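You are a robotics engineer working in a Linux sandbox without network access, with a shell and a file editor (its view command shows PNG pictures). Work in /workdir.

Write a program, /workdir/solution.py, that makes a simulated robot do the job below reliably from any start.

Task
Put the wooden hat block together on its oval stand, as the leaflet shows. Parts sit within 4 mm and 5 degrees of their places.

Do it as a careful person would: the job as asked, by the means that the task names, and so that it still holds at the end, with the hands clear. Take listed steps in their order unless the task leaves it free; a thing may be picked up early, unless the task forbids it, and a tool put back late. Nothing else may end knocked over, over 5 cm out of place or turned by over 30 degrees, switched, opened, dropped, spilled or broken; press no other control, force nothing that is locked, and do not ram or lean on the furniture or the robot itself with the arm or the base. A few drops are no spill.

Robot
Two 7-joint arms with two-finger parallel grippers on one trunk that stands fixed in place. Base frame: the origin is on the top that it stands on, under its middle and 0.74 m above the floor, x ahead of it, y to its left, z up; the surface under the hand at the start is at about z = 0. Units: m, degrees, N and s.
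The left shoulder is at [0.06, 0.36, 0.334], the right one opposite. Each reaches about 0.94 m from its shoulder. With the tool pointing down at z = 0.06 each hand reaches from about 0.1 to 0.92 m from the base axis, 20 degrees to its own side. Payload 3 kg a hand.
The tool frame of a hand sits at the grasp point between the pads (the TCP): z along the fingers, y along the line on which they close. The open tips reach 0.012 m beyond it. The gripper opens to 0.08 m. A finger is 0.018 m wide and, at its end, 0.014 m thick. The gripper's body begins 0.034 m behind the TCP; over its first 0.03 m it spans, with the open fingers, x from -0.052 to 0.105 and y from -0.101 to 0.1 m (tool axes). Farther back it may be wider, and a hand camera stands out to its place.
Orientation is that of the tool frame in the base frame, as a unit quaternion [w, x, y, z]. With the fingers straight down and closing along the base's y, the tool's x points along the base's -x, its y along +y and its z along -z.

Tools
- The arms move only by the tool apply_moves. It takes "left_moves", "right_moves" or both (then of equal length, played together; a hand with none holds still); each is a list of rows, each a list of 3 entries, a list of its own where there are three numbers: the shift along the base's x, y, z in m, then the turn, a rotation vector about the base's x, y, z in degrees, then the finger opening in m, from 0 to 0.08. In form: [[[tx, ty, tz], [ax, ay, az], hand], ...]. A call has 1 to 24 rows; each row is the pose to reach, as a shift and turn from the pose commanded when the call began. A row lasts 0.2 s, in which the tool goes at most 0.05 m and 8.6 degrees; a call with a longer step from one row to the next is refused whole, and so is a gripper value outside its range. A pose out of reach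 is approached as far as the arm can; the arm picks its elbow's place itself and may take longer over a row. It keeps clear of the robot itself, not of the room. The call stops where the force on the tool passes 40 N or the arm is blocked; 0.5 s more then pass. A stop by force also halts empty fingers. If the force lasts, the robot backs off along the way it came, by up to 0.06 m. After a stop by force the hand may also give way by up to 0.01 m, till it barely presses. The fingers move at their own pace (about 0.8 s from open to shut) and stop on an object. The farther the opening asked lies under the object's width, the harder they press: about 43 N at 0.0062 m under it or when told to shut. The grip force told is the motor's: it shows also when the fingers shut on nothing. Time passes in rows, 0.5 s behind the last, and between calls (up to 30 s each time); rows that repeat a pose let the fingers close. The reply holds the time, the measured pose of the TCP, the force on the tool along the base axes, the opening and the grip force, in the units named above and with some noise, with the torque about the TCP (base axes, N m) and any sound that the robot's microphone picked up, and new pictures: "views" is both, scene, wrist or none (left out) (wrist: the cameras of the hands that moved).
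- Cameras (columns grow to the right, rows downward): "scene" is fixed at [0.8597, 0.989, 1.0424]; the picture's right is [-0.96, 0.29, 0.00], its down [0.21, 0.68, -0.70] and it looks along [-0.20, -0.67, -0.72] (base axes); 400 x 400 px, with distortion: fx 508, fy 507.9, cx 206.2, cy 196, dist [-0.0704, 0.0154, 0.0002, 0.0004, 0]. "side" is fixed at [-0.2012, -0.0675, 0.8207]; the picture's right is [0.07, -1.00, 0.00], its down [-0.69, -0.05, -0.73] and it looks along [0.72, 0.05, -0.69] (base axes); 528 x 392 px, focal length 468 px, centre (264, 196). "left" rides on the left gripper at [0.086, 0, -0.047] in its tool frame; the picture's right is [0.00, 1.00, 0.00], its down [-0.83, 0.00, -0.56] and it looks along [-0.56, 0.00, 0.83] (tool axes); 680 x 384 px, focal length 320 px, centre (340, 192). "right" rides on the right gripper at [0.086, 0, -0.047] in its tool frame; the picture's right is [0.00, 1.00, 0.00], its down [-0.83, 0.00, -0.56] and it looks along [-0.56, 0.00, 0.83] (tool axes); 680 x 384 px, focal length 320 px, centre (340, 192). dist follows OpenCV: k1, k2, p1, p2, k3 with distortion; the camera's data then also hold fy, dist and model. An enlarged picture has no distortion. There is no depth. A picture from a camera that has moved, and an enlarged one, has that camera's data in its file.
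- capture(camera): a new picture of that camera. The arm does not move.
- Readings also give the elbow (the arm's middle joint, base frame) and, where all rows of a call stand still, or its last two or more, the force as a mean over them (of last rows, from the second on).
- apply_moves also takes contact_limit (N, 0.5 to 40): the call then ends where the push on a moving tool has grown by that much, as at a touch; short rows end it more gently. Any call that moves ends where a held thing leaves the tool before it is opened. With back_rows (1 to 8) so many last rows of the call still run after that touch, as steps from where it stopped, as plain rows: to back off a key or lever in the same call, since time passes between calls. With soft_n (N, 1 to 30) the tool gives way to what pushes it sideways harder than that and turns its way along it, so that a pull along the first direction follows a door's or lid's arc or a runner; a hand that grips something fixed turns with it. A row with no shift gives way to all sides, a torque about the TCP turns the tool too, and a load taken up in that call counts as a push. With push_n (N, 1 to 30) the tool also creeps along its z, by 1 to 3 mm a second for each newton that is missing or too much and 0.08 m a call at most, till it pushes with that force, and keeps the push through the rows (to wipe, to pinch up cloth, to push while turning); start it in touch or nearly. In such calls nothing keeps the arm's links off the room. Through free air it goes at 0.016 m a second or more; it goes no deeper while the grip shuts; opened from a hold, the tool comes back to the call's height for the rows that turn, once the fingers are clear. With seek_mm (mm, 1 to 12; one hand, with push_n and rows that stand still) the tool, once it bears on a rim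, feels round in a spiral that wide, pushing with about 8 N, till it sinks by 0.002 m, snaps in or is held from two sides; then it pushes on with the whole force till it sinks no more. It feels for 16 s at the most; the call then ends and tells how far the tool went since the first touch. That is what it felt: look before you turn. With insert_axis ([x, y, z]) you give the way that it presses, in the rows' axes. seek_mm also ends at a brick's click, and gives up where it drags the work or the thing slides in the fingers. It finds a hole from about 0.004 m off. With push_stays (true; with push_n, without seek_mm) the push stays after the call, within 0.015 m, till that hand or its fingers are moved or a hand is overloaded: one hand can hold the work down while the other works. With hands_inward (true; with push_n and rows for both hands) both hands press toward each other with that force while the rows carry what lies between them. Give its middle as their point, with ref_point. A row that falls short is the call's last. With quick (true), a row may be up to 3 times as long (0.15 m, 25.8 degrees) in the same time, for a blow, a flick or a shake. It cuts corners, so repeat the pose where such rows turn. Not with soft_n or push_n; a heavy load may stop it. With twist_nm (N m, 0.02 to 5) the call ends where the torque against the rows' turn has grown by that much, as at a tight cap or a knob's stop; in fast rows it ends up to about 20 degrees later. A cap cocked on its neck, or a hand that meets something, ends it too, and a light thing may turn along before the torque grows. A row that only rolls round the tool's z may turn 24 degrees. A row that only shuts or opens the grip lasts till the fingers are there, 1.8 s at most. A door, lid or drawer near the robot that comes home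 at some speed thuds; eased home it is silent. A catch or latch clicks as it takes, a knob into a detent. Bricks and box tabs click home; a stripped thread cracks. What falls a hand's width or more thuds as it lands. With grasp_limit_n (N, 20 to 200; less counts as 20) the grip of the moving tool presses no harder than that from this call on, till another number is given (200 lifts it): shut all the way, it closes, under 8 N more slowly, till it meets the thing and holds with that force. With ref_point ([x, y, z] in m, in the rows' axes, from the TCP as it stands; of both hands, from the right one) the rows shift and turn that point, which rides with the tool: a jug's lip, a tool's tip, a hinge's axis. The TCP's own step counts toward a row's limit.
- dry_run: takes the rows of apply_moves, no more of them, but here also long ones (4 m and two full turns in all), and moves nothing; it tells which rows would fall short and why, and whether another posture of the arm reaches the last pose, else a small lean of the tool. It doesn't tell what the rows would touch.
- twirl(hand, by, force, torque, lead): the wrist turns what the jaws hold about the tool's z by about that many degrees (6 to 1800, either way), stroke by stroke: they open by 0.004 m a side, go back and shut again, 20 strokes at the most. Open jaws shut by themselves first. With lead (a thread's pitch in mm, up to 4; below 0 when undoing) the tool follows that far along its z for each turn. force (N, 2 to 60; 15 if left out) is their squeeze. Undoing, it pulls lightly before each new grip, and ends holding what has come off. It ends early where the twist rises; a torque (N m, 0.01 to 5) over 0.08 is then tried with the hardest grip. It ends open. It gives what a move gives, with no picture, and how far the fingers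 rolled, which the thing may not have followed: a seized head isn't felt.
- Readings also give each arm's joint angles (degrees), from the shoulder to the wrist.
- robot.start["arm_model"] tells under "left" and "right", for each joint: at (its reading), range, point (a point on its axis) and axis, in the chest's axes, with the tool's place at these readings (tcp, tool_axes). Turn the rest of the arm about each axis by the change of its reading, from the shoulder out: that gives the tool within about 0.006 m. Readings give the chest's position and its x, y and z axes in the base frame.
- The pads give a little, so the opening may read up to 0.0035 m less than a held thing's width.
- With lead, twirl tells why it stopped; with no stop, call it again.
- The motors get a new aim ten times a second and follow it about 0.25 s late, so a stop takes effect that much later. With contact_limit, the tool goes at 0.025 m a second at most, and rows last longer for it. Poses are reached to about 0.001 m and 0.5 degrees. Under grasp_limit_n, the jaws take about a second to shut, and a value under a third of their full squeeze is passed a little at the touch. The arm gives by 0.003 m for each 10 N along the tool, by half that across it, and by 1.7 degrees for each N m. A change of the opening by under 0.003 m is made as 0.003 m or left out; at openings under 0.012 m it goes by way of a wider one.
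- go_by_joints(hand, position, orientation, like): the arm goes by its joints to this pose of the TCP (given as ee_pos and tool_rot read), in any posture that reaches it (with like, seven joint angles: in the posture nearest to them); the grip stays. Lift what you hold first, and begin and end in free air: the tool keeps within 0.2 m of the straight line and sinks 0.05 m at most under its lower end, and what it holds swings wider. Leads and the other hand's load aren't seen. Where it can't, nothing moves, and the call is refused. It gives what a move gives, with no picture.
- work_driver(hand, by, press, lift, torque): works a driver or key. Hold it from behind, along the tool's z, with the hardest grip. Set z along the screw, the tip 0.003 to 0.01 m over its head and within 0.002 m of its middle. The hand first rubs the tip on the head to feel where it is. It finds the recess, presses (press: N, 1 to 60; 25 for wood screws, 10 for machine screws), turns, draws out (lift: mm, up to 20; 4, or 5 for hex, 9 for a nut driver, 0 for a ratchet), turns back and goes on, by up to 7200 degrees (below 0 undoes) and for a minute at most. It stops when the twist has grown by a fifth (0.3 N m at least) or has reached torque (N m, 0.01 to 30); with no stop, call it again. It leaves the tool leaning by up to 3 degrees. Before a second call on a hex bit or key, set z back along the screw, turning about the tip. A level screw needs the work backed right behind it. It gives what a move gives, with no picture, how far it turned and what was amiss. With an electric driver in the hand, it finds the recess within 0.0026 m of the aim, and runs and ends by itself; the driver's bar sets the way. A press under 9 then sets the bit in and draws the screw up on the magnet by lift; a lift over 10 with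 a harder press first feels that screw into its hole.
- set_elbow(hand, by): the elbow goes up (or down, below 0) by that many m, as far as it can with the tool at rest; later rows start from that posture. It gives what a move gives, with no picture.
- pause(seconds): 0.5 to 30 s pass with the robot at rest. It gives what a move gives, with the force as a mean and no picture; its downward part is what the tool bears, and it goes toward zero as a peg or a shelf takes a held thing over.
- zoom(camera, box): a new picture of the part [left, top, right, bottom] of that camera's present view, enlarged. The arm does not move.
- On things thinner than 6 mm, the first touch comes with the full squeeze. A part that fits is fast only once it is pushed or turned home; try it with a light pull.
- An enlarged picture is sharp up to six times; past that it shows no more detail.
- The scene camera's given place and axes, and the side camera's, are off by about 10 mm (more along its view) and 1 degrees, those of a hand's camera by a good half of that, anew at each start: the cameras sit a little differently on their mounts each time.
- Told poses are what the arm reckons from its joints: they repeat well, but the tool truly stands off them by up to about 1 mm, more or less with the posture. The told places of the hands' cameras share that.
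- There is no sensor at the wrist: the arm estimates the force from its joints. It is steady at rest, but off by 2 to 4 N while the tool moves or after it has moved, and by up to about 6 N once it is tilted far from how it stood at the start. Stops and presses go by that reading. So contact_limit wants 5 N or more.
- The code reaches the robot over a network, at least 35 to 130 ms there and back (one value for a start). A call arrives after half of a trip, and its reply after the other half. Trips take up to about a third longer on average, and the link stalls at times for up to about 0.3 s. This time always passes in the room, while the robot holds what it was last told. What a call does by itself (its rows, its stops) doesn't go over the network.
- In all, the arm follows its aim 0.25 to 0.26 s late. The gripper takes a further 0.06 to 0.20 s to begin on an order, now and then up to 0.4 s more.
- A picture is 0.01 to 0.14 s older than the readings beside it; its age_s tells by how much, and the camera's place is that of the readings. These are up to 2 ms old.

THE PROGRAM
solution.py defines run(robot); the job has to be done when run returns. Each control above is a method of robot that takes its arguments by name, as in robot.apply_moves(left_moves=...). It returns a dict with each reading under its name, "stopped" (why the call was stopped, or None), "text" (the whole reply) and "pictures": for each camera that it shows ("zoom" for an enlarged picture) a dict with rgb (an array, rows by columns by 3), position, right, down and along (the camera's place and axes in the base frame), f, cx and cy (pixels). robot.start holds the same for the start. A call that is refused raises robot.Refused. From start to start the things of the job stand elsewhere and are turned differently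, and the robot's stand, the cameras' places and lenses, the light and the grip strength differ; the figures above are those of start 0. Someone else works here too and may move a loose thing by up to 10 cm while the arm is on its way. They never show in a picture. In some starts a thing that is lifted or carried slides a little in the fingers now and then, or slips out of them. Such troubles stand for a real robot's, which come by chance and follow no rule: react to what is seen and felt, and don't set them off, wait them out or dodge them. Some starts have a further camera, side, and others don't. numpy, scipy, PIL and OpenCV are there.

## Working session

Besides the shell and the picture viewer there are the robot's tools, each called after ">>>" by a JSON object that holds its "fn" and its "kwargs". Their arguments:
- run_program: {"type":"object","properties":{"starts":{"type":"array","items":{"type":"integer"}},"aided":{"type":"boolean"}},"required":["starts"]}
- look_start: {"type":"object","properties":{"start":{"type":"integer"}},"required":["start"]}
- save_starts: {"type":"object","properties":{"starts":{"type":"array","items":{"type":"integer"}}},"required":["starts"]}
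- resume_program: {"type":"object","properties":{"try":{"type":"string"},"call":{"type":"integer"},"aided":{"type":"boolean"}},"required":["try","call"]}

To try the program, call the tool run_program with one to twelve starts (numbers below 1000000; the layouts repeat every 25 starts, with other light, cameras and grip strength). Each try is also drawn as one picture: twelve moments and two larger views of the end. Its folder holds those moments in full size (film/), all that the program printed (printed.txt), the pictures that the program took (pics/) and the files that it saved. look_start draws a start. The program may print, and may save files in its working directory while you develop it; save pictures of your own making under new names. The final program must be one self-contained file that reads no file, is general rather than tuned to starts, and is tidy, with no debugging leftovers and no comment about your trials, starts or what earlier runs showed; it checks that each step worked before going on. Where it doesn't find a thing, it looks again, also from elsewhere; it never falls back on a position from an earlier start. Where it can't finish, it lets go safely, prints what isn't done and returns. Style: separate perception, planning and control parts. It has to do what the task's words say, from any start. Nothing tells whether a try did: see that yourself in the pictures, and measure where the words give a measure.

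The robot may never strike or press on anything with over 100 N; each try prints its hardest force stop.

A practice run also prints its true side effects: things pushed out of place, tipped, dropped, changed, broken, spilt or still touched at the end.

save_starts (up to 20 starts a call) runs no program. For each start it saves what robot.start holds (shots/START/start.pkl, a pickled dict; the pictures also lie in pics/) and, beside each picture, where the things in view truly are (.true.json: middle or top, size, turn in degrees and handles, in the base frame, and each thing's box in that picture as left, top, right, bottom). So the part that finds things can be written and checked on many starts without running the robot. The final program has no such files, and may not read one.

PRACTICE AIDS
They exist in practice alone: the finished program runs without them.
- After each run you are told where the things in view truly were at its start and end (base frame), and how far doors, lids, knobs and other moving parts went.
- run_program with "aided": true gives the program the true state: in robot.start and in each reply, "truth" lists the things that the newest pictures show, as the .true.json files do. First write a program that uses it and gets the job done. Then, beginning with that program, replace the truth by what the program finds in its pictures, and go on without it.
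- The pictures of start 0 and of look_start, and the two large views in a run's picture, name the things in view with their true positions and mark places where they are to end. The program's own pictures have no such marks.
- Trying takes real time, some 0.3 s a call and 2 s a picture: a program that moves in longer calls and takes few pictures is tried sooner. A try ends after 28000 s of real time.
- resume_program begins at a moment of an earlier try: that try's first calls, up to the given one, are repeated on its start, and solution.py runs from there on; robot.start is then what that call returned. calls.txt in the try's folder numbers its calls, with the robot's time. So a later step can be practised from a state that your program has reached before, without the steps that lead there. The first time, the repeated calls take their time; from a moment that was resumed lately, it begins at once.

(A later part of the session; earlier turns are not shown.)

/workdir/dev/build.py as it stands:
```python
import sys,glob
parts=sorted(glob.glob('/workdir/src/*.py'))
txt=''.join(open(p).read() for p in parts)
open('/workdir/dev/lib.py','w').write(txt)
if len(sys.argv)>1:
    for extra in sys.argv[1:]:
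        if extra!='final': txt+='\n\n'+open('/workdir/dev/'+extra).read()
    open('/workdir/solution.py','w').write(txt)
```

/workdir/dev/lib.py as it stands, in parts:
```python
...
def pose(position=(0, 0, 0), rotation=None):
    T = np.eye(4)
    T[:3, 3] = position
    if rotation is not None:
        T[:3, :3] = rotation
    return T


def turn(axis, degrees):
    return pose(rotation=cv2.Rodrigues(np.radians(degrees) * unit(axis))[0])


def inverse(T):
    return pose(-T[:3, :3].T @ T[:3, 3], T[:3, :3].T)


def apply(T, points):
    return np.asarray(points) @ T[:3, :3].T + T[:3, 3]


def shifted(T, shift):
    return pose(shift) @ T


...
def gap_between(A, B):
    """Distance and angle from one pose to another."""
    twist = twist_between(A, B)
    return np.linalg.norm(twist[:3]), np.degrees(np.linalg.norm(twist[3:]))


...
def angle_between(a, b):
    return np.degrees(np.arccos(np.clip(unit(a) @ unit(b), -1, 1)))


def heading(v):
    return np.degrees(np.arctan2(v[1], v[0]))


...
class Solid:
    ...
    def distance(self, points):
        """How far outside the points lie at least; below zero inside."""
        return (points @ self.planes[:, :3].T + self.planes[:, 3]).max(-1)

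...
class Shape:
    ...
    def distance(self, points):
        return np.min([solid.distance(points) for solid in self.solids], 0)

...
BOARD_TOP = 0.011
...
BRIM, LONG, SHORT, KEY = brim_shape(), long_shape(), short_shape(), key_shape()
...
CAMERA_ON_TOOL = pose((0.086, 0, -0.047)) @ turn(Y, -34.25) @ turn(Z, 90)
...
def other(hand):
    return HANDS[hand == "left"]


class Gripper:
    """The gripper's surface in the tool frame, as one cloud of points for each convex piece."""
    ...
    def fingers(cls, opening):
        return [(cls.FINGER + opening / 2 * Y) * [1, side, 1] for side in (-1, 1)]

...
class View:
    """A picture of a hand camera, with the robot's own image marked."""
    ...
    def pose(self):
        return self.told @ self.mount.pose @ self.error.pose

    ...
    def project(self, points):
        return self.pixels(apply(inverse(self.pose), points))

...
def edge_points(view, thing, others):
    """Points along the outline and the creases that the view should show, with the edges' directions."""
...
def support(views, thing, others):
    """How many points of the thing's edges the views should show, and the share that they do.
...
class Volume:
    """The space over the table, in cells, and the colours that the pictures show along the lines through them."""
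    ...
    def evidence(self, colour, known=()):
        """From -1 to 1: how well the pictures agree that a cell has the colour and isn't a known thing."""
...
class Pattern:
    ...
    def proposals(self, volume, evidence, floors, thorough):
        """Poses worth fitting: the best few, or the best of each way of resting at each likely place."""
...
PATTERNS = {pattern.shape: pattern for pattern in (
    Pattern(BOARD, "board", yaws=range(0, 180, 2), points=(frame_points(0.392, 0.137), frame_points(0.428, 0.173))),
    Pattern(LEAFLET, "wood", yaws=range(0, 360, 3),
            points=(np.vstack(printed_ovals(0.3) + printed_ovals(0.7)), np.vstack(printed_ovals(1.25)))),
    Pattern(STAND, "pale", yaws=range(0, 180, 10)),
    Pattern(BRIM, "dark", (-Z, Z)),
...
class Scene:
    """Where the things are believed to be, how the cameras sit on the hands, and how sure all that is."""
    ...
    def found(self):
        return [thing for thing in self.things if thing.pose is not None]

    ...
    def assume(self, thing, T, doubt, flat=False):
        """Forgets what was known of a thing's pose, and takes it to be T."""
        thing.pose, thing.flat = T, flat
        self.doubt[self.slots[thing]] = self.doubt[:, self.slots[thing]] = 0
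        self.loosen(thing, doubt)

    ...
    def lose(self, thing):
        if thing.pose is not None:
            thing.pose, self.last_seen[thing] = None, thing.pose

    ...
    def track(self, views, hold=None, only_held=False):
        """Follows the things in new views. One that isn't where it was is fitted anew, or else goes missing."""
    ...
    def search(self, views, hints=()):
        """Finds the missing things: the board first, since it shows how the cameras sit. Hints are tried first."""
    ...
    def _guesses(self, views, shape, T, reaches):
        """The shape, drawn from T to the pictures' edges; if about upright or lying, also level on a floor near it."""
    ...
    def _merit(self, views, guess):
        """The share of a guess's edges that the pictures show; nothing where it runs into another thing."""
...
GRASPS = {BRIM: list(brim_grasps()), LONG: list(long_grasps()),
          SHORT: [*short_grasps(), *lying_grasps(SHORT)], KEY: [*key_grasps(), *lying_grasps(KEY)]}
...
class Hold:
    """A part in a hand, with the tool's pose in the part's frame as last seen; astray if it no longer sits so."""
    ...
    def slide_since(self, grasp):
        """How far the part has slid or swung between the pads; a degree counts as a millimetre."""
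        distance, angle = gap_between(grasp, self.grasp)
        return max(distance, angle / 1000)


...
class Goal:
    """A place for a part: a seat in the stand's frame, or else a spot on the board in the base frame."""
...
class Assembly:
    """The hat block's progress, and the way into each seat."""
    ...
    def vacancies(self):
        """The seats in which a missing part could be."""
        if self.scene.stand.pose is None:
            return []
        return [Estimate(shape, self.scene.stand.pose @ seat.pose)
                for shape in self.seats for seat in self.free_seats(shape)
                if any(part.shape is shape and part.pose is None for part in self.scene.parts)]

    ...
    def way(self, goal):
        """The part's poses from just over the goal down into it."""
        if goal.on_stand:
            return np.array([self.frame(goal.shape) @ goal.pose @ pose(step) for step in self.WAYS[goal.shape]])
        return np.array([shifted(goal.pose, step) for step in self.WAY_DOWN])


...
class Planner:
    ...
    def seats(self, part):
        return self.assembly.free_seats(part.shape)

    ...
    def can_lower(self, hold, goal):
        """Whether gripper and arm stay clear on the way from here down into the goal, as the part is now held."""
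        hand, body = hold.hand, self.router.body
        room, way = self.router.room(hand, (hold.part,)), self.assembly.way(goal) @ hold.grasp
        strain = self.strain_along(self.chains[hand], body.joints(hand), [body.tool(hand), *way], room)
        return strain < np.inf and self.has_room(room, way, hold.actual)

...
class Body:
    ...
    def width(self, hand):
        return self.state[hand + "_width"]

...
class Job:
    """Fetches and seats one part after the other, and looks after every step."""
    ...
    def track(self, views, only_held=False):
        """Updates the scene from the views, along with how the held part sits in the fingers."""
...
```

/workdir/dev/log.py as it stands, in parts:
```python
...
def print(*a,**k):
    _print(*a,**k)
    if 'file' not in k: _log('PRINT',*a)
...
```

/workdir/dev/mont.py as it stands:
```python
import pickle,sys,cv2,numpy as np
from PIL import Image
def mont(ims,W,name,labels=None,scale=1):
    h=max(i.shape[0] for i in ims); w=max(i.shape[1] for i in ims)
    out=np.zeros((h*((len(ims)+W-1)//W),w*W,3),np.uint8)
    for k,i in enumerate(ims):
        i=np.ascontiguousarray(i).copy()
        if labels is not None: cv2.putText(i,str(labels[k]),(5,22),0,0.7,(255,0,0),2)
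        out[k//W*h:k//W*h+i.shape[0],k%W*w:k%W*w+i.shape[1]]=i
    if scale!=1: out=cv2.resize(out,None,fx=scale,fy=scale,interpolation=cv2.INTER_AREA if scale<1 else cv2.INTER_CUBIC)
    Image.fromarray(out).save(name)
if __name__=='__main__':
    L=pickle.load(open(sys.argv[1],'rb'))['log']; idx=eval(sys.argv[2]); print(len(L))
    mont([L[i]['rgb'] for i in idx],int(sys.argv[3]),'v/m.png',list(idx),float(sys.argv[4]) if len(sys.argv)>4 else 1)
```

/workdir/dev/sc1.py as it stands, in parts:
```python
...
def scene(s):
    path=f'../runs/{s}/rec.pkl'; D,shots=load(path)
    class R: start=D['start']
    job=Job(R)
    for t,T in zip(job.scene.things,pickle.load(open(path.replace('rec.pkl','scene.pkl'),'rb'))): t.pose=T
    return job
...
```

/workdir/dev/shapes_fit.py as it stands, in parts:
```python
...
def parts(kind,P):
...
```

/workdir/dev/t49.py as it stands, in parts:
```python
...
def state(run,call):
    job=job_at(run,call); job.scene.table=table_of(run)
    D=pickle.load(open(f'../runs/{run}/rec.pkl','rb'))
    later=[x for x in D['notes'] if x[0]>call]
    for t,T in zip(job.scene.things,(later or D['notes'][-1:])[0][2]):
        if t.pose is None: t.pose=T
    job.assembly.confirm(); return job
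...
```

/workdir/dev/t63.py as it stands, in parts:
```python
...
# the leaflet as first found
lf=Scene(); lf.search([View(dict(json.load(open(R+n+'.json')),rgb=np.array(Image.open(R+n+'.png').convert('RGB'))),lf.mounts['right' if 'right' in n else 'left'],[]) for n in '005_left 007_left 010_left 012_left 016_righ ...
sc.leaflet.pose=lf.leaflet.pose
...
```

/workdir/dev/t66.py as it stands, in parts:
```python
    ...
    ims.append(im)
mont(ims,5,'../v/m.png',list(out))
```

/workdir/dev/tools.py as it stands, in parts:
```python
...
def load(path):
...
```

View /workdir/v/m.png

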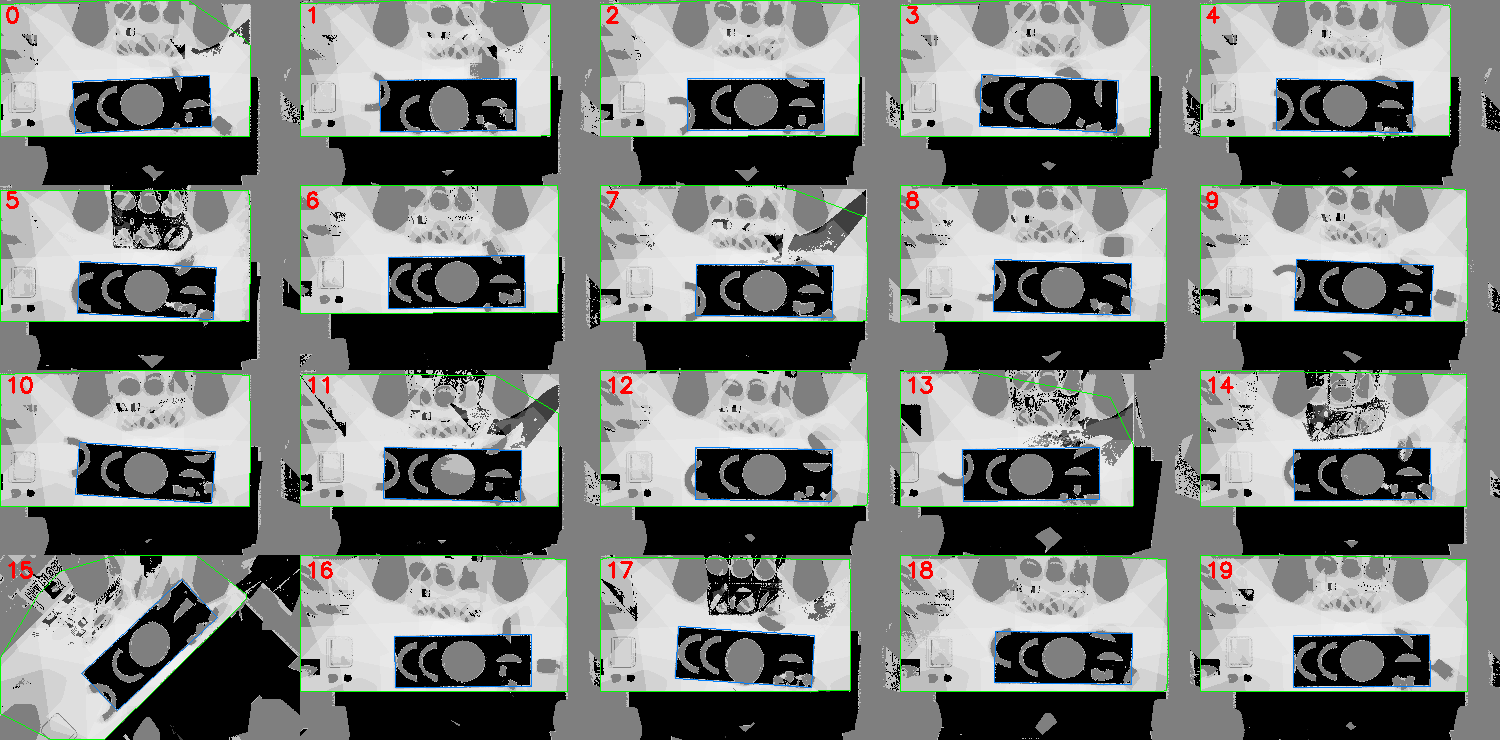

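```bash
cd /workdir/dev; export OMP_NUM_THREADS=1 OPENBLAS_NUM_THREADS=1; cat > t67.py <<'E'
import pickle,sys,glob
from lib import *
for f in sorted(glob.glob('../runs/06[05]*/rec.pkl')):
    R=pickle.load(open(f,'rb')); st=R['start']
    class FR: start=st
    job=Job(FR); body=job.body; notes={n[0]:n for n in R['notes']}; res=[]
    for i,(name,kw,r) in enumerate(R['log']):
        if 'refused' not in r: body.state={**body.state,**r}
        n=notes.get(i+1)
        if not n or n[1]!=2 or name!='zoom': continue
        hand=other(kw['camera'])
        for t,T in zip(job.scene.things,n[2]): t.pose=T
        if body.state[hand+'_finger_force']<10 or body.width(hand)<0.015 or job.scene.stand.pose is None: continue
        tool=body.tool(hand)
        part=min((p for p in job.scene.parts if p.pose is not None),key=lambda p:p.shape.distance(apply(inverse(p.pose),tool[None,:3,3]))[0])
        g=inverse(part.pose)@tool
        pl=min((q for q in GRASPS[part.shape] if abs(q.width-body.width(hand))<0.004),key=lambda q:gap_between(q.pose,g)[0]+gap_between(q.pose,g)[1]/500,default=None)
        if pl is None: continue
        hold=Hold(hand,part,g,pl)
        seat=min(job.assembly.seats[part.shape],key=lambda s:gap_between(job.assembly.way(s)[0],part.pose)[0])
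        if gap_between(job.assembly.way(seat)[0],part.pose)[0]>0.05:
            seat=Goal(part.shape,pose([*part.pose[:2,3],BOARD_TOP])@turn(Z,heading(part.pose[:3,0])),False)
        ok=job.planner.can_lower(hold,seat); res.append(ok)
        if not ok: print('  no room',i+1,hand,part.shape.name,seat.on_stand,round(hold.slide_since(pl.pose),4))
    print(f.split('/')[2],len(res),sum(res))
E
python t67.py
```

```text
060_start129 22 22
  no room 317 left key piece True 0.0016
060_start130 22 21
065_start1 18 18
065_start118 10 10
  no room 826 left key piece True 0.0013
065_start132 18 17
065_start15 17 17
065_start19 19 19
  no room 659 right short crown piece False 0.0474
  no room 764 left key piece True 0.0012
065_start8 20 18
```

```bash
cd /workdir/dev; export OMP_NUM_THREADS=1 OPENBLAS_NUM_THREADS=1; python build.py final; cd ..; grep -nE "pickle|_log|FUZZ|_seed|open\(" solution.py; awk 'length>120' solution.py; wc -l solution.py; python -m pyflakes solution.py 2>/dev/null; python -c "import solution"; rm -rf __pycache__; cp solution.py dev/solution_066.py; rm -rf dev/src_066; cp -r src dev/src_066; md5sum solution.py; cat dev/chk.py
```

```text
2536 solution.py
187a9c72bfffe6da4f50a67374b7560a  solution.py
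import numpy as np
D={
117:([.536,-.034,-5],[('b',.47,-.029,.042,175),('b',.603,-.041,.042,-5),('l',.533,-.085,.079,175),('l',.541,.015,.079,-5),('s',.474,-.028,.079,175),('s',.6,-.041,.079,-6),('k',.537,-.035,.089,-6)]),
118:([.52,.038,89],[('b',.519,-.029,.042,-91),('b',.521,.105,.042,89),('l',.47,.04,.079,89),('l',.571,.037,.079,-91),('s',.519,-.025,.079,-91),('s',.522,.102,.079,89),('k',.521,.038,.089,-92)]),
119:([.533,.07,91],[('b',.534,.003,.042,-89),('b',.532,.137,.042,91),('l',.483,.069,.079,92),('l',.584,.07,.079,-89),('s',.535,.006,.079,-89),('s',.532,.133,.079,91),('k',.534,.07,.089,-89)]),
124:([.474,.022,89],[('b',.476,.088,.042,89),('b',.474,-.046,.042,-91),('l',.424,.022,.079,89),('l',.525,.02,.079,-90),('s',.475,.085,.079,89),('s',.474,-.043,.079,-90),('k',.475,.021,.089,90)]),
125:([.523,-.05,93],[('b',.527,-.117,.042,-87),('b',.52,.017,.042,93),('l',.575,-.047,.079,-87),('l',.473,-.053,.079,94),('s',.521,.014,.079,93),('s',.528,-.114,.079,-86),('k',.524,-.05,.089,-87)]),
126:([.553,-.012,4],[('b',.487,-.018,.042,-176),('b',.62,-.008,.042,4),('l',.557,-.064,.079,-175),('l',.55,.038,.079,4),('s',.616,-.008,.079,4),('s',.49,-.017,.079,-176),('k',.553,-.013,.089,-176)]),
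127:([.525,.03,90],[('b',.526,-.037,.042,-90),('b',.526,.097,.042,90),('l',.577,.03,.079,-90),('l',.475,.029,.079,90),('s',.526,-.034,.079,-90),('s',.526,.094,.079,91),('k',.526,.03,.089,-90)]),
128:([.516,-.01,88],[('b',.514,-.077,.042,-92),('b',.52,.057,.042,88),('l',.466,-.008,.079,88),('l',.568,-.012,.079,-92),('s',.515,-.074,.079,-92),('s',.519,.054,.079,88),('k',.518,-.009,.089,-92)]),
129:([.531,-.034,89],[('b',.53,-.101,.042,-91),('b',.532,.033,.042,89),('l',.48,-.034,.079,89),('l',.582,-.035,.079,-91),('s',.531,.03,.079,90),('s',.53,-.099,.079,-91),('k',.532,-.034,.089,89)]),
130:([.53,-.023,87],[('b',.527,-.09,.042,-93),('b',.533,.044,.042,87),('l',.581,-.025,.079,-93),('l',.48,-.021,.079,87),('s',.527,-.087,.079,-93),('s',.534,.041,.079,87),('k',.53,-.023,.089,-93)]),
133:([.513,.073,88],[('b',.511,.006,.042,-92),('b',.515,.14,.042,88),('l',.563,.071,.079,-92),('l',.462,.075,.079,88),('s',.515,.137,.079,88),('s',.51,.008,.079,-92),('k',.513,.073,.089,-92)]),
134:([.515,.08,87],[('b',.512,.013,.042,-93),('b',.519,.146,.042,88),('l',.566,.077,.079,-93),('l',.465,.081,.079,87),('s',.519,.143,.079,87),('s',.513,.016,.079,-93),('k',.516,.079,.089,87)]),
}
seat={'b':(.067,0,.042),'l':(0,.05,.079),'s':(.063,0,.079),'k':(0,0,.089)}
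for n,((sx,sy,a),P) in D.items():
    e=[];an=[]
    for k,x,y,z,t in P:
        r=np.radians(t if abs((t-a+180)%360-180)<90 else t); 
        flip=abs((t-a+180)%360-180)>90
        A=np.radians(a+180*flip); R=np.array([[np.cos(A),-np.sin(A)],[np.sin(A),np.cos(A)]])
        p=R@np.array(seat[k][:2])+[sx,sy]
        e.append(np.linalg.norm([x-p[0],y-p[1],z-seat[k][2]])*1e3); an.append(abs((t-a+90)%180-90))
    print(n,np.round(e,1),max(an))
```

>>> {"fn": "run_program", "kwargs": {"starts": [141,142,143,144,145,146]}}

```text
start 141: the program ran to its end; ended at 430 s after 261 calls; force stops 0; side effects: none; picture: runs/066_start141/film.png
truly, at the start (base frame, m): oval block stand middle [0.533, 0.076, 0.03], turned 91.0 degrees; brim half middle [0.536, -0.133, 0.026], turned -89.0 degrees; brim half middle [0.538, -0.259, 0.026], turned -89.0 degrees; long crown piece middle [0.351, 0.337, 0.061], turned -177.0 degrees; long crown piece middle [0.515, 0.351, 0.063], turned 89.0 degrees; short crown piece middle [0.587, 0.313, 0.063], turned 172.0 degrees; short crown piece middle [0.672, 0.367, 0.063], turned -119.0 degrees; key piece middle [0.561, 0.588, 0.025], turned 178.0 degrees; hat board middle [0.533, 0.076, 0.006], turned 91.0 degrees; leaflet middle [0.207, -0.024, 0.133], turned 83.0 degrees
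truly, at the end (base frame, m): oval block stand middle [0.533, 0.076, 0.03], turned 91.0 degrees; brim half middle [0.535, 0.009, 0.042], turned -89.0 degrees; brim half middle [0.533, 0.143, 0.042], turned 91.0 degrees; long crown piece middle [0.483, 0.076, 0.079], turned 91.0 degrees; long crown piece middle [0.585, 0.076, 0.079], turned -89.0 degrees; short crown piece middle [0.533, 0.139, 0.079], turned 91.0 degrees; short crown piece middle [0.535, 0.012, 0.079], turned -88.0 degrees; key piece middle [0.534, 0.076, 0.089], turned 91.0 degrees; yellow scrap tray middle [0.48, -0.655, 0.013], turned 90.0 degrees
The hat block is put together.

start 142: the program ran to its end; ended at 404 s after 247 calls; force stops 0; side effects: none; picture: runs/066_start142/film.png
truly, at the start (base frame, m): oval block stand middle [0.536, -0.034, 0.03], turned -5.0 degrees; brim half middle [0.496, -0.241, 0.026], turned -94.0 degrees; brim half middle [0.487, -0.366, 0.026], turned -94.0 degrees; long crown piece middle [0.327, 0.119, 0.052], turned -108.0 degrees; long crown piece middle [0.514, 0.243, 0.063], turned 84.0 degrees; short crown piece middle [0.648, 0.156, 0.063], turned -118.0 degrees; short crown piece middle [0.619, 0.235, 0.063], turned 83.0 degrees; key piece middle [0.638, 0.349, 0.073], turned 69.0 degrees; hat board middle [0.51, -0.033, 0.006], turned 86.0 degrees
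truly, at the end (base frame, m): oval block stand middle [0.536, -0.034, 0.03], turned -5.0 degrees; brim half middle [0.47, -0.029, 0.042], turned 175.0 degrees; brim half middle [0.603, -0.04, 0.042], turned -5.0 degrees; long crown piece middle [0.533, -0.085, 0.079], turned 175.0 degrees; long crown piece middle [0.541, 0.016, 0.079], turned -5.0 degrees; short crown piece middle [0.472, -0.03, 0.079], turned 176.0 degrees; short crown piece middle [0.601, -0.04, 0.079], turned -5.0 degrees; key piece middle [0.536, -0.034, 0.089], turned -5.0 degrees
The hat block is put together.

start 143: the program ran to its end; ended at 206 s after 104 calls; force stops 0; side effects: none; picture: runs/066_start143/film.png
truly, at the start (base frame, m): oval block stand middle [0.514, 0.078, 0.03], turned 89.0 degrees; brim half middle [0.511, -0.13, 0.026], turned -91.0 degrees; brim half middle [0.456, -0.298, 0.026], turned -90.0 degrees; long crown piece middle [0.382, 0.319, 0.063], turned 76.0 degrees; long crown piece middle [0.502, 0.353, 0.063], turned 87.0 degrees; short crown piece middle [0.601, 0.267, 0.063], turned 93.0 degrees; short crown piece middle [0.607, 0.352, 0.063], turned 86.0 degrees; key piece middle [0.604, 0.48, 0.073], turned -37.0 degrees; hat board middle [0.514, 0.078, 0.006], turned 89.0 degrees
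truly, at the end (base frame, m): oval block stand middle [0.514, 0.078, 0.03], turned 89.0 degrees; brim half middle [0.513, 0.011, 0.042], turned -91.0 degrees; brim half middle [0.505, 0.1, 0.064], turned 96.0 degrees; long crown piece middle [0.382, 0.319, 0.063], turned 76.0 degrees; long crown piece middle [0.502, 0.353, 0.063], turned 87.0 degrees; short crown piece middle [0.601, 0.267, 0.063], turned 93.0 degrees; short crown piece middle [0.607, 0.352, 0.063], turned 86.0 degrees; key piece middle [0.604, 0.48, 0.073], turned -37.0 degrees; yellow scrap tray middle [0.48, -0.655, 0.013], turned 90.0 degrees
Setback: the brim half slid in the fingers
Setback: the brim half slipped out of the fingers
Not done: can't find the brim half. Not in place: brim half, long crown piece, long crown piece, short crown piece, short crown piece, key piece

start 144: the program ran to its end; ended at 456 s after 261 calls; force stops 1, the hardest at 40 N; side effects: none; picture: runs/066_start144/film.png
truly, at the start (base frame, m): oval block stand middle [0.532, 0.07, 0.03], turned 91.0 degrees; brim half middle [0.535, -0.139, 0.026], turned -89.0 degrees; brim half middle [0.536, -0.265, 0.026], turned -89.0 degrees; long crown piece middle [0.393, 0.331, 0.063], turned 42.0 degrees; long crown piece middle [0.514, 0.345, 0.063], turned 89.0 degrees; short crown piece middle [0.648, 0.274, 0.063], turned -61.0 degrees; short crown piece middle [0.646, 0.357, 0.063], turned -101.0 degrees; key piece middle [0.586, 0.56, 0.025], turned -35.0 degrees; hat board middle [0.532, 0.07, 0.006], turned 91.0 degrees
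truly, at the end (base frame, m): oval block stand middle [0.532, 0.07, 0.03], turned 91.0 degrees; brim half middle [0.533, 0.003, 0.042], turned -90.0 degrees; brim half middle [0.532, 0.136, 0.042], turned 90.0 degrees; long crown piece middle [0.482, 0.069, 0.079], turned 91.0 degrees; long crown piece middle [0.583, 0.069, 0.079], turned -90.0 degrees; short crown piece middle [0.532, 0.005, 0.079], turned -90.0 degrees; short crown piece middle [0.531, 0.133, 0.079], turned 91.0 degrees; key piece middle [0.533, 0.07, 0.089], turned -90.0 degrees; yellow scrap tray middle [0.48, -0.655, 0.013], turned 90.0 degrees
The hat block is put together.

start 145: the program ran to its end; ended at 469 s after 282 calls; force stops 0; side effects: none; picture: runs/066_start145/film.png
truly, at the start (base frame, m): oval block stand middle [0.545, -0.024, 0.03], turned 89.0 degrees; brim half middle [0.543, -0.233, 0.026], turned -91.0 degrees; brim half middle [0.507, -0.405, 0.026], turned 77.0 degrees; long crown piece middle [0.413, 0.292, 0.063], turned 75.0 degrees; long crown piece middle [0.533, 0.251, 0.063], turned 87.0 degrees; short crown piece middle [0.632, 0.165, 0.063], turned 93.0 degrees; short crown piece middle [0.638, 0.25, 0.063], turned 86.0 degrees; key piece middle [0.656, 0.335, 0.073], turned 74.0 degrees; hat board middle [0.545, -0.024, 0.006], turned 89.0 degrees; leaflet middle [0.183, 0.041, 0.133], turned 94.0 degrees
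truly, at the end (base frame, m): oval block stand middle [0.545, -0.024, 0.03], turned 89.0 degrees; brim half middle [0.544, -0.092, 0.042], turned -91.0 degrees; brim half middle [0.545, 0.042, 0.042], turned 89.0 degrees; long crown piece middle [0.494, -0.024, 0.079], turned 90.0 degrees; long crown piece middle [0.595, -0.026, 0.079], turned -90.0 degrees; short crown piece middle [0.544, -0.089, 0.079], turned -90.0 degrees; short crown piece middle [0.545, 0.039, 0.079], turned 90.0 degrees; key piece middle [0.544, -0.025, 0.089], turned 90.0 degrees
Setback: the short crown piece slid in the fingers
The hat block is put together.

start 146: the program ran to its end; ended at 418 s after 263 calls; force stops 0; side effects: none; picture: runs/066_start146/film.png
truly, at the start (base frame, m): oval block stand middle [0.544, -0.088, 0.03], turned 90.0 degrees; brim half middle [0.543, -0.296, 0.026], turned -90.0 degrees; brim half middle [0.543, -0.422, 0.026], turned -90.0 degrees; long crown piece middle [0.408, 0.215, 0.063], turned 120.0 degrees; long crown piece middle [0.529, 0.187, 0.063], turned 88.0 degrees; short crown piece middle [0.654, 0.111, 0.063], turned -173.0 degrees; short crown piece middle [0.632, 0.22, 0.063], turned 30.0 degrees; key piece middle [0.538, 0.391, 0.025], turned -3.0 degrees; hat board middle [0.544, -0.088, 0.006], turned 90.0 degrees
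truly, at the end (base frame, m): oval block stand middle [0.544, -0.088, 0.03], turned 90.0 degrees; brim half middle [0.544, -0.155, 0.042], turned -90.0 degrees; brim half middle [0.544, -0.022, 0.042], turned 90.0 degrees; long crown piece middle [0.493, -0.088, 0.079], turned 90.0 degrees; long crown piece middle [0.595, -0.089, 0.079], turned -90.0 degrees; short crown piece middle [0.544, -0.152, 0.079], turned -90.0 degrees; short crown piece middle [0.544, -0.025, 0.079], turned 90.0 degrees; key piece middle [0.545, -0.089, 0.089], turned -90.0 degrees
The hat block is put together.
```

View /workdir/runs/066_start143/film.png

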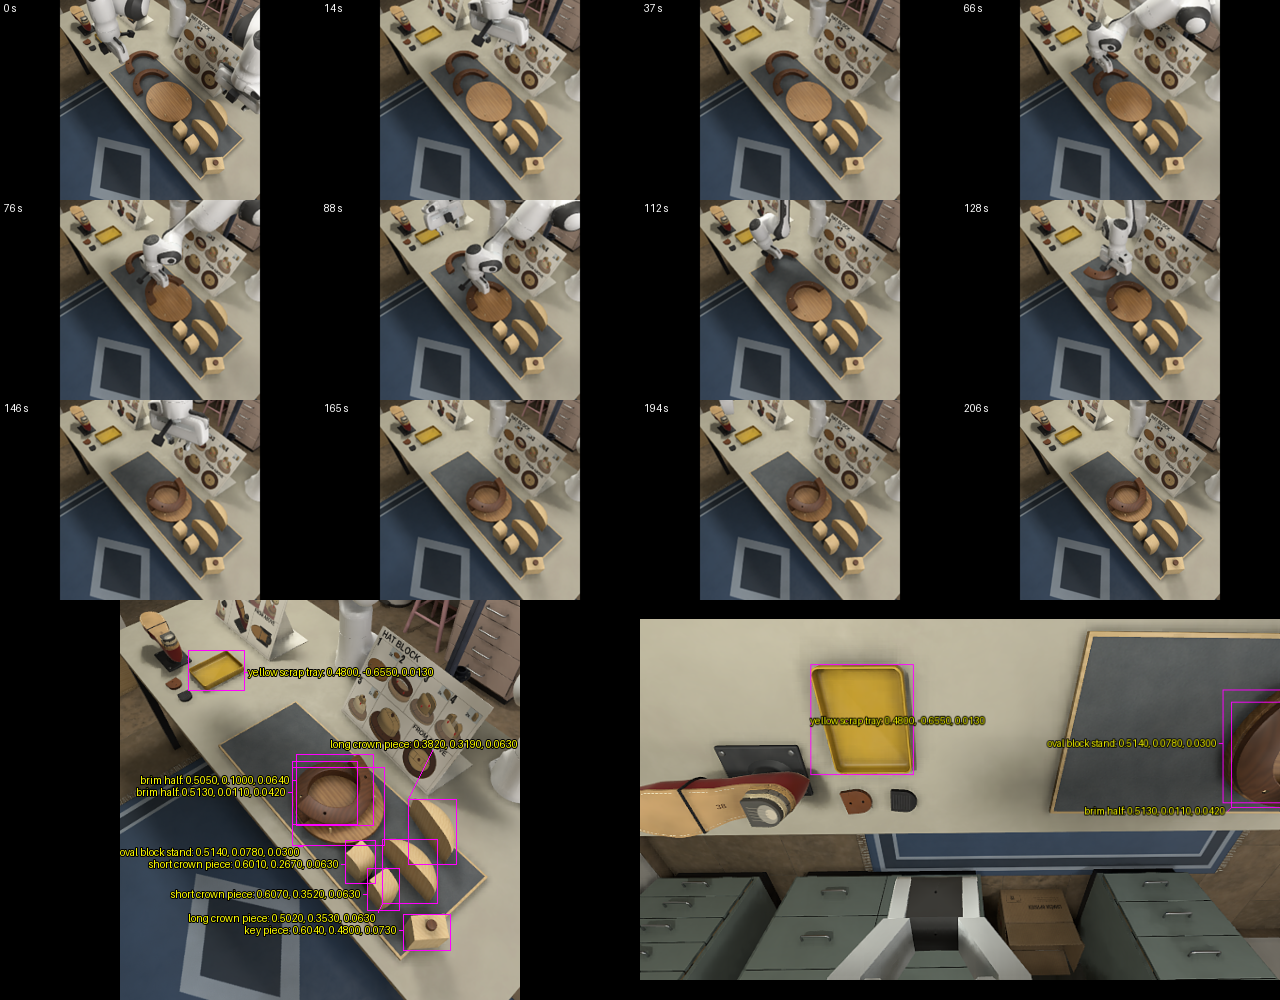

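```bash
cd /workdir; md5sum solution.py; cat runs/066_start143/calls.txt | tail -62 | tr '\n' ';'; echo; python - <<'E'
import json,glob
for f in sorted(glob.glob('runs/066_start143/pics/*.json')):
    j=json.load(open(f)); print(f.split('/')[-1], [round(x,3) for x in j.get('position',[])])
E
```

```text
187a9c72bfffe6da4f50a67374b7560a  solution.py
43 88.4 s apply_moves;44 91.6 s apply_moves;45 91.7 s capture;46 91.8 s zoom;47 98.1 s go_by_joints;48 101.0 s go_by_joints;49 101.1 s capture;50 106.7 s apply_moves;51 106.8 s capture;52 110.1 s apply_moves;53 111.5 s apply_moves;54 112.5 s apply_moves;55 112.6 s capture;56 117.5 s apply_moves;57 117.6 s capture;58 121.3 s apply_moves;59 121.4 s capture;60 125.1 s apply_moves;61 125.2 s capture;62 126.9 s apply_moves;63 127.0 s capture;64 128.0 s apply_moves;65 128.1 s capture;66 131.8 s apply_moves;67 133.4 s apply_moves;68 136.4 s go_by_joints;69 138.2 s go_by_joints;70 138.3 s capture;71 140.6 s go_by_joints;72 140.7 s capture;73 146.1 s go_by_joints;74 146.2 s capture;75 148.4 s go_by_joints;76 148.4 s capture;77 151.3 s go_by_joints;78 155.6 s go_by_joints;79 155.7 s capture;80 157.9 s go_by_joints;81 158.0 s capture;82 163.3 s go_by_joints;83 163.4 s capture;84 165.4 s go_by_joints;85 165.5 s capture;86 168.4 s go_by_joints;87 174.5 s go_by_joints;88 174.6 s capture;89 177.5 s go_by_joints;90 177.6 s capture;91 184.2 s go_by_joints;92 184.3 s capture;93 187.1 s go_by_joints;94 187.2 s capture;95 189.3 s go_by_joints;96 191.1 s go_by_joints;97 191.1 s capture;98 193.9 s go_by_joints;99 194.0 s capture;100 200.6 s go_by_joints;101 200.7 s capture;102 203.6 s go_by_joints;103 203.7 s capture;104 205.9 s go_by_joints;
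000_left.json [0.362, 0.373, 0.374]
000_right.json [0.577, -0.111, 0.376]
000_scene.json [0.883, 0.501, 0.933]
000_side.json [1.329, 1.09, 1.262]
005_left.json [0.421, 0.459, 0.541]
007_left.json [0.38, 0.119, 0.541]
010_left.json [0.62, 0.159, 0.54]
012_left.json [0.56, 0.618, 0.521]
016_right.json [0.42, -0.461, 0.54]
018_right.json [0.38, -0.12, 0.539]
021_right.json [0.62, -0.16, 0.54]
023_right.json [0.56, -0.619, 0.519]
028_left.json [0.596, -0.179, 0.258]
031_left.json [0.596, -0.178, 0.134]
036_left.json [0.596, -0.179, 0.086]
038_left.json [0.596, -0.134, 0.139]
042_left.json [0.597, -0.043, 0.138]
043_zoom.json [0.513, -0.325, 0.338]
045_left.json [0.597, -0.038, 0.13]
046_zoom.json [0.513, -0.326, 0.338]
056_left.json [0.598, -0.035, 0.259]
057_zoom.json [0.513, -0.326, 0.338]
061_right.json [0.419, -0.353, 0.277]
064_right.json [0.418, -0.353, 0.154]
069_right.json [0.402, -0.356, 0.107]
071_right.json [0.46, -0.369, 0.117]
074_right.json [0.528, -0.267, 0.115]
076_right.json [0.558, -0.103, 0.113]
078_right.json [0.557, -0.071, 0.158]
081_right.json [0.557, -0.071, 0.178]
087_left.json [0.42, 0.459, 0.541]
089_left.json [0.38, 0.119, 0.54]
092_left.json [0.62, 0.16, 0.541]
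094_left.json [0.56, 0.619, 0.52]
098_right.json [0.42, -0.46, 0.54]
100_right.json [0.38, -0.12, 0.54]
102_right.json [0.62, -0.161, 0.54]
105_right.json [0.559, -0.62, 0.52]
109_left.json [0.36, 0.499, 0.58]
111_left.json [0.72, 0.339, 0.52]
114_left.json [0.549, 0.02, 0.56]
116_left.json [0.42, 0.249, 0.581]
119_right.json [0.36, -0.5, 0.58]
122_right.json [0.72, -0.339, 0.519]
124_right.json [0.55, -0.02, 0.56]
126_right.json [0.42, -0.25, 0.579]
```

```bash
cd /workdir/dev; export OMP_NUM_THREADS=1 OPENBLAS_NUM_THREADS=1; cat > t68.py <<'E'
import json,sys,pickle,time
from lib import *
from PIL import Image
from mont import mont
R='/workdir/runs/066_start143/pics/'
sc=Scene()
def V(n):
    j=json.load(open(R+n+'.json')); j['rgb']=np.array(Image.open(R+n+'.png').convert('RGB'))
    hand='right' if 'right' in n else 'left'
    v=View(j,sc.mounts[hand],[]); tool=v.told@inverse(CAMERA_ON_TOOL)
    v=View(j,sc.mounts[hand],[apply(tool,c) for c in Gripper.fingers(0.08 if hand=='left' or n<'030' else 0)]); v.name=n
    return v
def show():
    for t in sc.things:
        if t.pose is not None: print('  ',t.shape.name,np.round(apply(t.pose,t.shape.middle),3),round(heading(t.pose[:3,0])),round(angle_between(t.pose[:3,2],Z)))
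def draw(views,extra=(),centre=None,half=90,scale=2):
    ims=[]
    for v in views:
        im=cv2.resize(np.array(Image.open(R+v.name+'.png').convert('RGB')),None,fx=scale,fy=scale,interpolation=cv2.INTER_CUBIC)
        for t in [*sc.found(),*extra]:
            pts,_=edge_points(v,t,[*sc.found(),*extra])
            for x,y in v.project(apply(t.pose,pts)): cv2.circle(im,(int((x+.5)*scale),int((y+.5)*scale)),1,(0,255,0) if t in extra else (0,0,255),-1)
        c=(v.project(centre)*scale).astype(int); h=half*scale
        im=np.pad(im,((h,h),(h,h),(0,0))); ims.append(im[max(c[1],0):c[1]+2*h,max(c[0],0):c[0]+2*h])
    mont(ims,4,'../v/m.png',[v.name for v in views])
if __name__=='__main__':
    views=[V(n) for n in '005_left 007_left 010_left 012_left 016_right 018_right 021_right 023_right'.split()]
    sc.search(views); show()
    A=Assembly(sc); brims=sc.parts[:2]
    seat=min(A.seats[BRIM],key=lambda s:A.way(s)[-1][1,3])
    sc.assume(brims[0],A.way(seat)[-1],sc.SEATED,True)
    sc.assume(brims[1],shifted(sc.stand.pose@[s for s in A.seats[BRIM] if s is not seat][0].pose,[-0.01,-0.05,0.05]),sc.ANYHOW); sc.lose(brims[1])
    pickle.dump(sc,open('/tmp/sc143.pkl','wb')) if 0 else None
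    pickle.dump(([t.pose for t in sc.things],[t.flat for t in sc.things],[m.pose for m in sc.mounts.values()],sc.doubt,sc.last_seen[brims[1]],sc.table),open('/tmp/sc143.pkl','wb'))
    views=[V(n) for n in '087_left 089_left 092_left 094_left 098_right 100_right 102_right 105_right'.split()]
    sc.track(views); t=time.time(); sc.search(views,A.vacancies()); print(time.time()-t); show()
    draw(views,[],sc.stand.pose[:3,3]+0.03*Z)
E
python t68.py
```

```text
   board [0.514 0.077 0.004] 89 0
   leaflet [0.184 0.02  0.133] -5 0
   stand [0.514 0.077 0.031] 89 0
   brim half [ 0.456 -0.299  0.027] -90 0
   brim half [ 0.511 -0.132  0.027] -91 0
   long crown piece [0.382 0.318 0.063] 76 0
   long crown piece [0.502 0.353 0.064] 87 0
   short crown piece [0.608 0.351 0.063] 86 0
   short crown piece [0.601 0.266 0.064] 93 0
   key piece [0.604 0.48  0.073] -37 0
2.7618227005004883
   board [0.514 0.077 0.004] 89 0
   leaflet [0.183 0.02  0.133] -5 0
   stand [0.513 0.077 0.031] 89 0
   brim half [0.513 0.011 0.042] -91 0
   long crown piece [0.382 0.318 0.063] 76 0
   long crown piece [0.502 0.353 0.064] 87 0
   short crown piece [0.607 0.351 0.063] 86 0
   short crown piece [0.601 0.266 0.064] 93 0
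   key piece [0.604 0.48  0.073] -37 0
```

View /workdir/v/m.png

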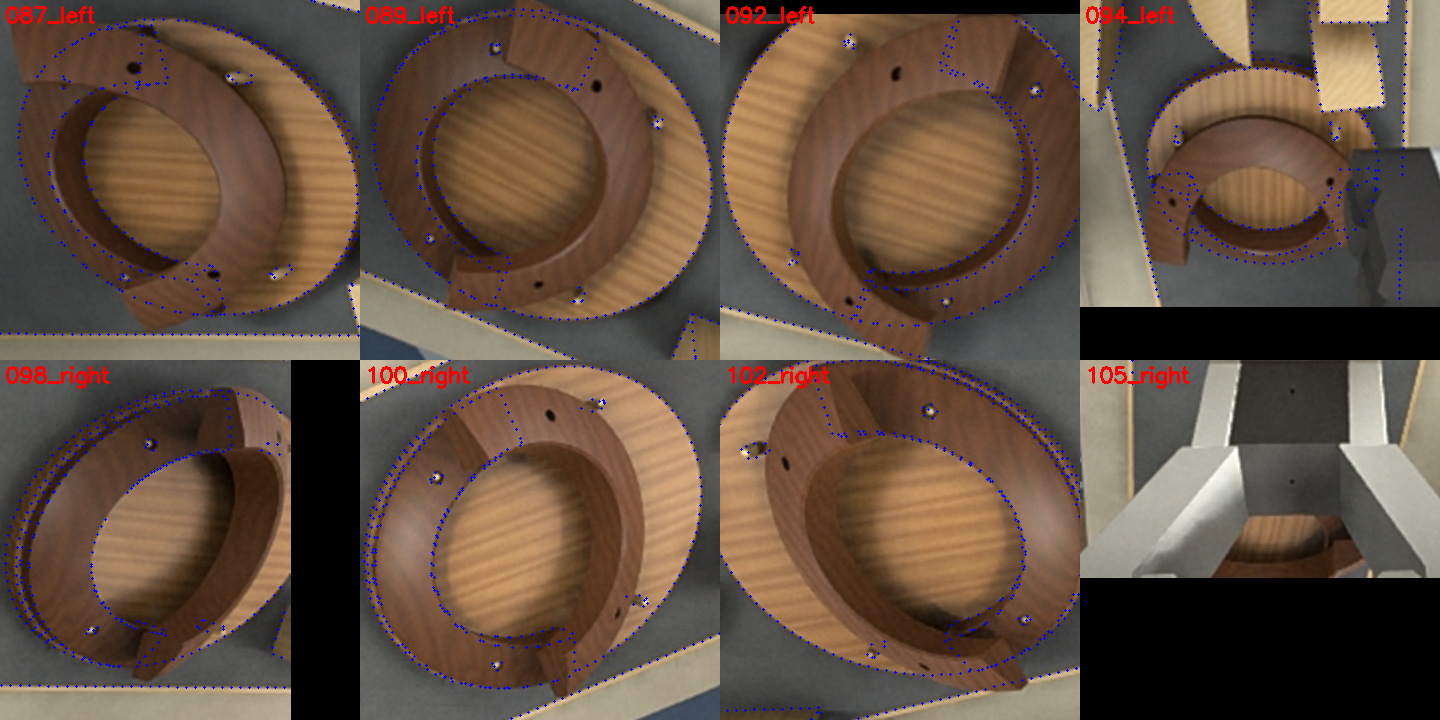

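```bash
cd /workdir/dev; export OMP_NUM_THREADS=1 OPENBLAS_NUM_THREADS=1; cat > t69.py <<'E'
from t68 import *
P,F,M,D,last,table=pickle.load(open('/tmp/sc143.pkl','rb'))
for t,T,f in zip(sc.things,P,F): t.pose,t.flat=T,f
for m,T in zip(sc.mounts.values(),M): m.pose=T
sc.doubt=D; sc.table=table; sc.last_seen[sc.parts[1]]=last
views=[V(n) for n in '087_left 089_left 092_left 094_left 098_right 100_right 102_right 105_right'.split()]
sc.track(views)
def rep(g): return (np.round(apply(g.pose,g.shape.middle),3).tolist(),round(heading(g.pose[:3,0])),round(angle_between(g.pose[:3,2],Z)),round(sc._merit(views,g),2),np.round(support(views,g,sc.found()),2).tolist())
if __name__=='__main__':
    vol=Volume(views); pat=PATTERNS[BRIM]
    for known in ([t for t in sc.found() if t is not sc.board],[sc.parts[0]],[]):
        print('known',len(known))
        for T in pat.proposals(vol,vol.evidence('dark',known),[0.026,0.045],True):
            t=time.time(); gs=sc._guesses(views,BRIM,T,(34,)+sc.COARSE)
            print('  ',np.round(apply(T,BRIM.middle),3),round(heading(T[:3,0])),round(T[2,2]),[rep(g) for g in gs],round(time.time()-t,2))
    T=pose([0.505,0.1,0.064])@turn(Z,96)@turn(Y,15)@pose(-BRIM.middle)
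    g=sc._guesses(views,BRIM,T,sc.COARSE)[0]; print(rep(g)); pickle.dump(g.pose,open('/tmp/true143.pkl','wb'))
    draw(views,[g],sc.stand.pose[:3,3]+0.03*Z)
E
python t69.py
```

```text
known 8
   [-0.033 -0.1    0.041] 150 -1 [([-0.029, -0.101, 0.037], 151, 175, np.float64(0.14), [55.0, 0.17])] 0.08
   [ 0.517 -0.884  0.041] -40 -1 [([0.52, -0.887, 0.039], -37, 169, np.float64(0.24), [128.0, 0.26])] 0.09
   [-0.084 -0.076  0.041] 30 -1 [([-0.082, -0.071, 0.043], 32, 177, np.float64(0.17), [74.0, 0.19])] 0.07
   [ 0.091 -0.866  0.041] -30 -1 [([0.088, -0.864, 0.039], -39, 175, np.float64(0.28), [84.0, 0.31])] 0.07
   [0.468 0.733 0.06 ] -130 -1 [([0.464, 0.735, 0.065], -138, 171, np.float64(0.09), [266.0, 0.1])] 0.11
   [-0.056 -0.119  0.06 ] 180 1 [([-0.055, -0.116, 0.06], 175, 2, np.float64(0.11), [74.0, 0.13])] 0.08
   [0.47  0.731 0.041] -80 1 [([0.462, 0.731, 0.034], -81, 2, np.float64(0.07), [365.0, 0.07])] 0.1
known 1
   [0.5   0.145 0.041] 100 1 [([0.507, 0.149, 0.038], 95, 12, 0.0, [767.0, 0.3])] 0.21
   [0.549 0.09  0.06 ] 10 1 [([0.558, 0.085, 0.065], 8, 4, 0.0, [1043.0, 0.15])] 0.24
   [0.498 0.109 0.06 ] 100 -1 [([0.503, 0.112, 0.069], 97, 174, np.float64(0.26), [939.0, 0.26])] 0.23
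   [0.525 0.114 0.06 ] 70 -1 [([0.533, 0.117, 0.057], 67, 172, np.float64(0.21), [920.0, 0.21])] 0.23
   [0.475 0.09  0.06 ] 170 -1 [([0.472, 0.093, 0.062], 168, 174, np.float64(0.16), [944.0, 0.16])] 0.24
   [0.543 0.086 0.06 ] 10 -1 [([0.544, 0.085, 0.066], 9, 173, np.float64(0.16), [963.0, 0.16])] 0.23
known 0
   [0.532 0.031 0.06 ] -60 1 [([0.535, 0.016, 0.042], -63, 0, 0.0, [218.0, 0.16])] 0.32
   [0.486 0.026 0.06 ] -120 1 [([0.491, 0.017, 0.042], -116, 3, 0.0, [265.0, 0.17]), ([0.493, 0.016, 0.042], -115, 0, 0.0, [174.0, 0.13])] 0.34
   [0.5   0.145 0.041] 100 1 [([0.507, 0.149, 0.038], 95, 12, 0.0, [767.0, 0.3])] 0.19
   [0.498 0.097 0.06 ] 100 -1 [([0.504, 0.099, 0.062], 96, 160, np.float64(0.47), [977.0, 0.47])] 0.23
   [0.46  0.052 0.041] -150 -1 [([0.467, 0.035, 0.029], -140, 175, 0.0, [465.0, 0.2])] 0.2
   [0.463 0.064 0.06 ] -170 -1 [([0.458, 0.057, 0.044], -169, 174, 0.0, [672.0, 0.22])] 0.21
   [0.52  0.023 0.041] -80 -1 [([0.521, 0.012, 0.031], -79, 173, 0.0, [267.0, 0.22])] 0.2
([0.504, 0.1, 0.065], 96, 21, np.float64(0.63), [1115.0, 0.63])
```

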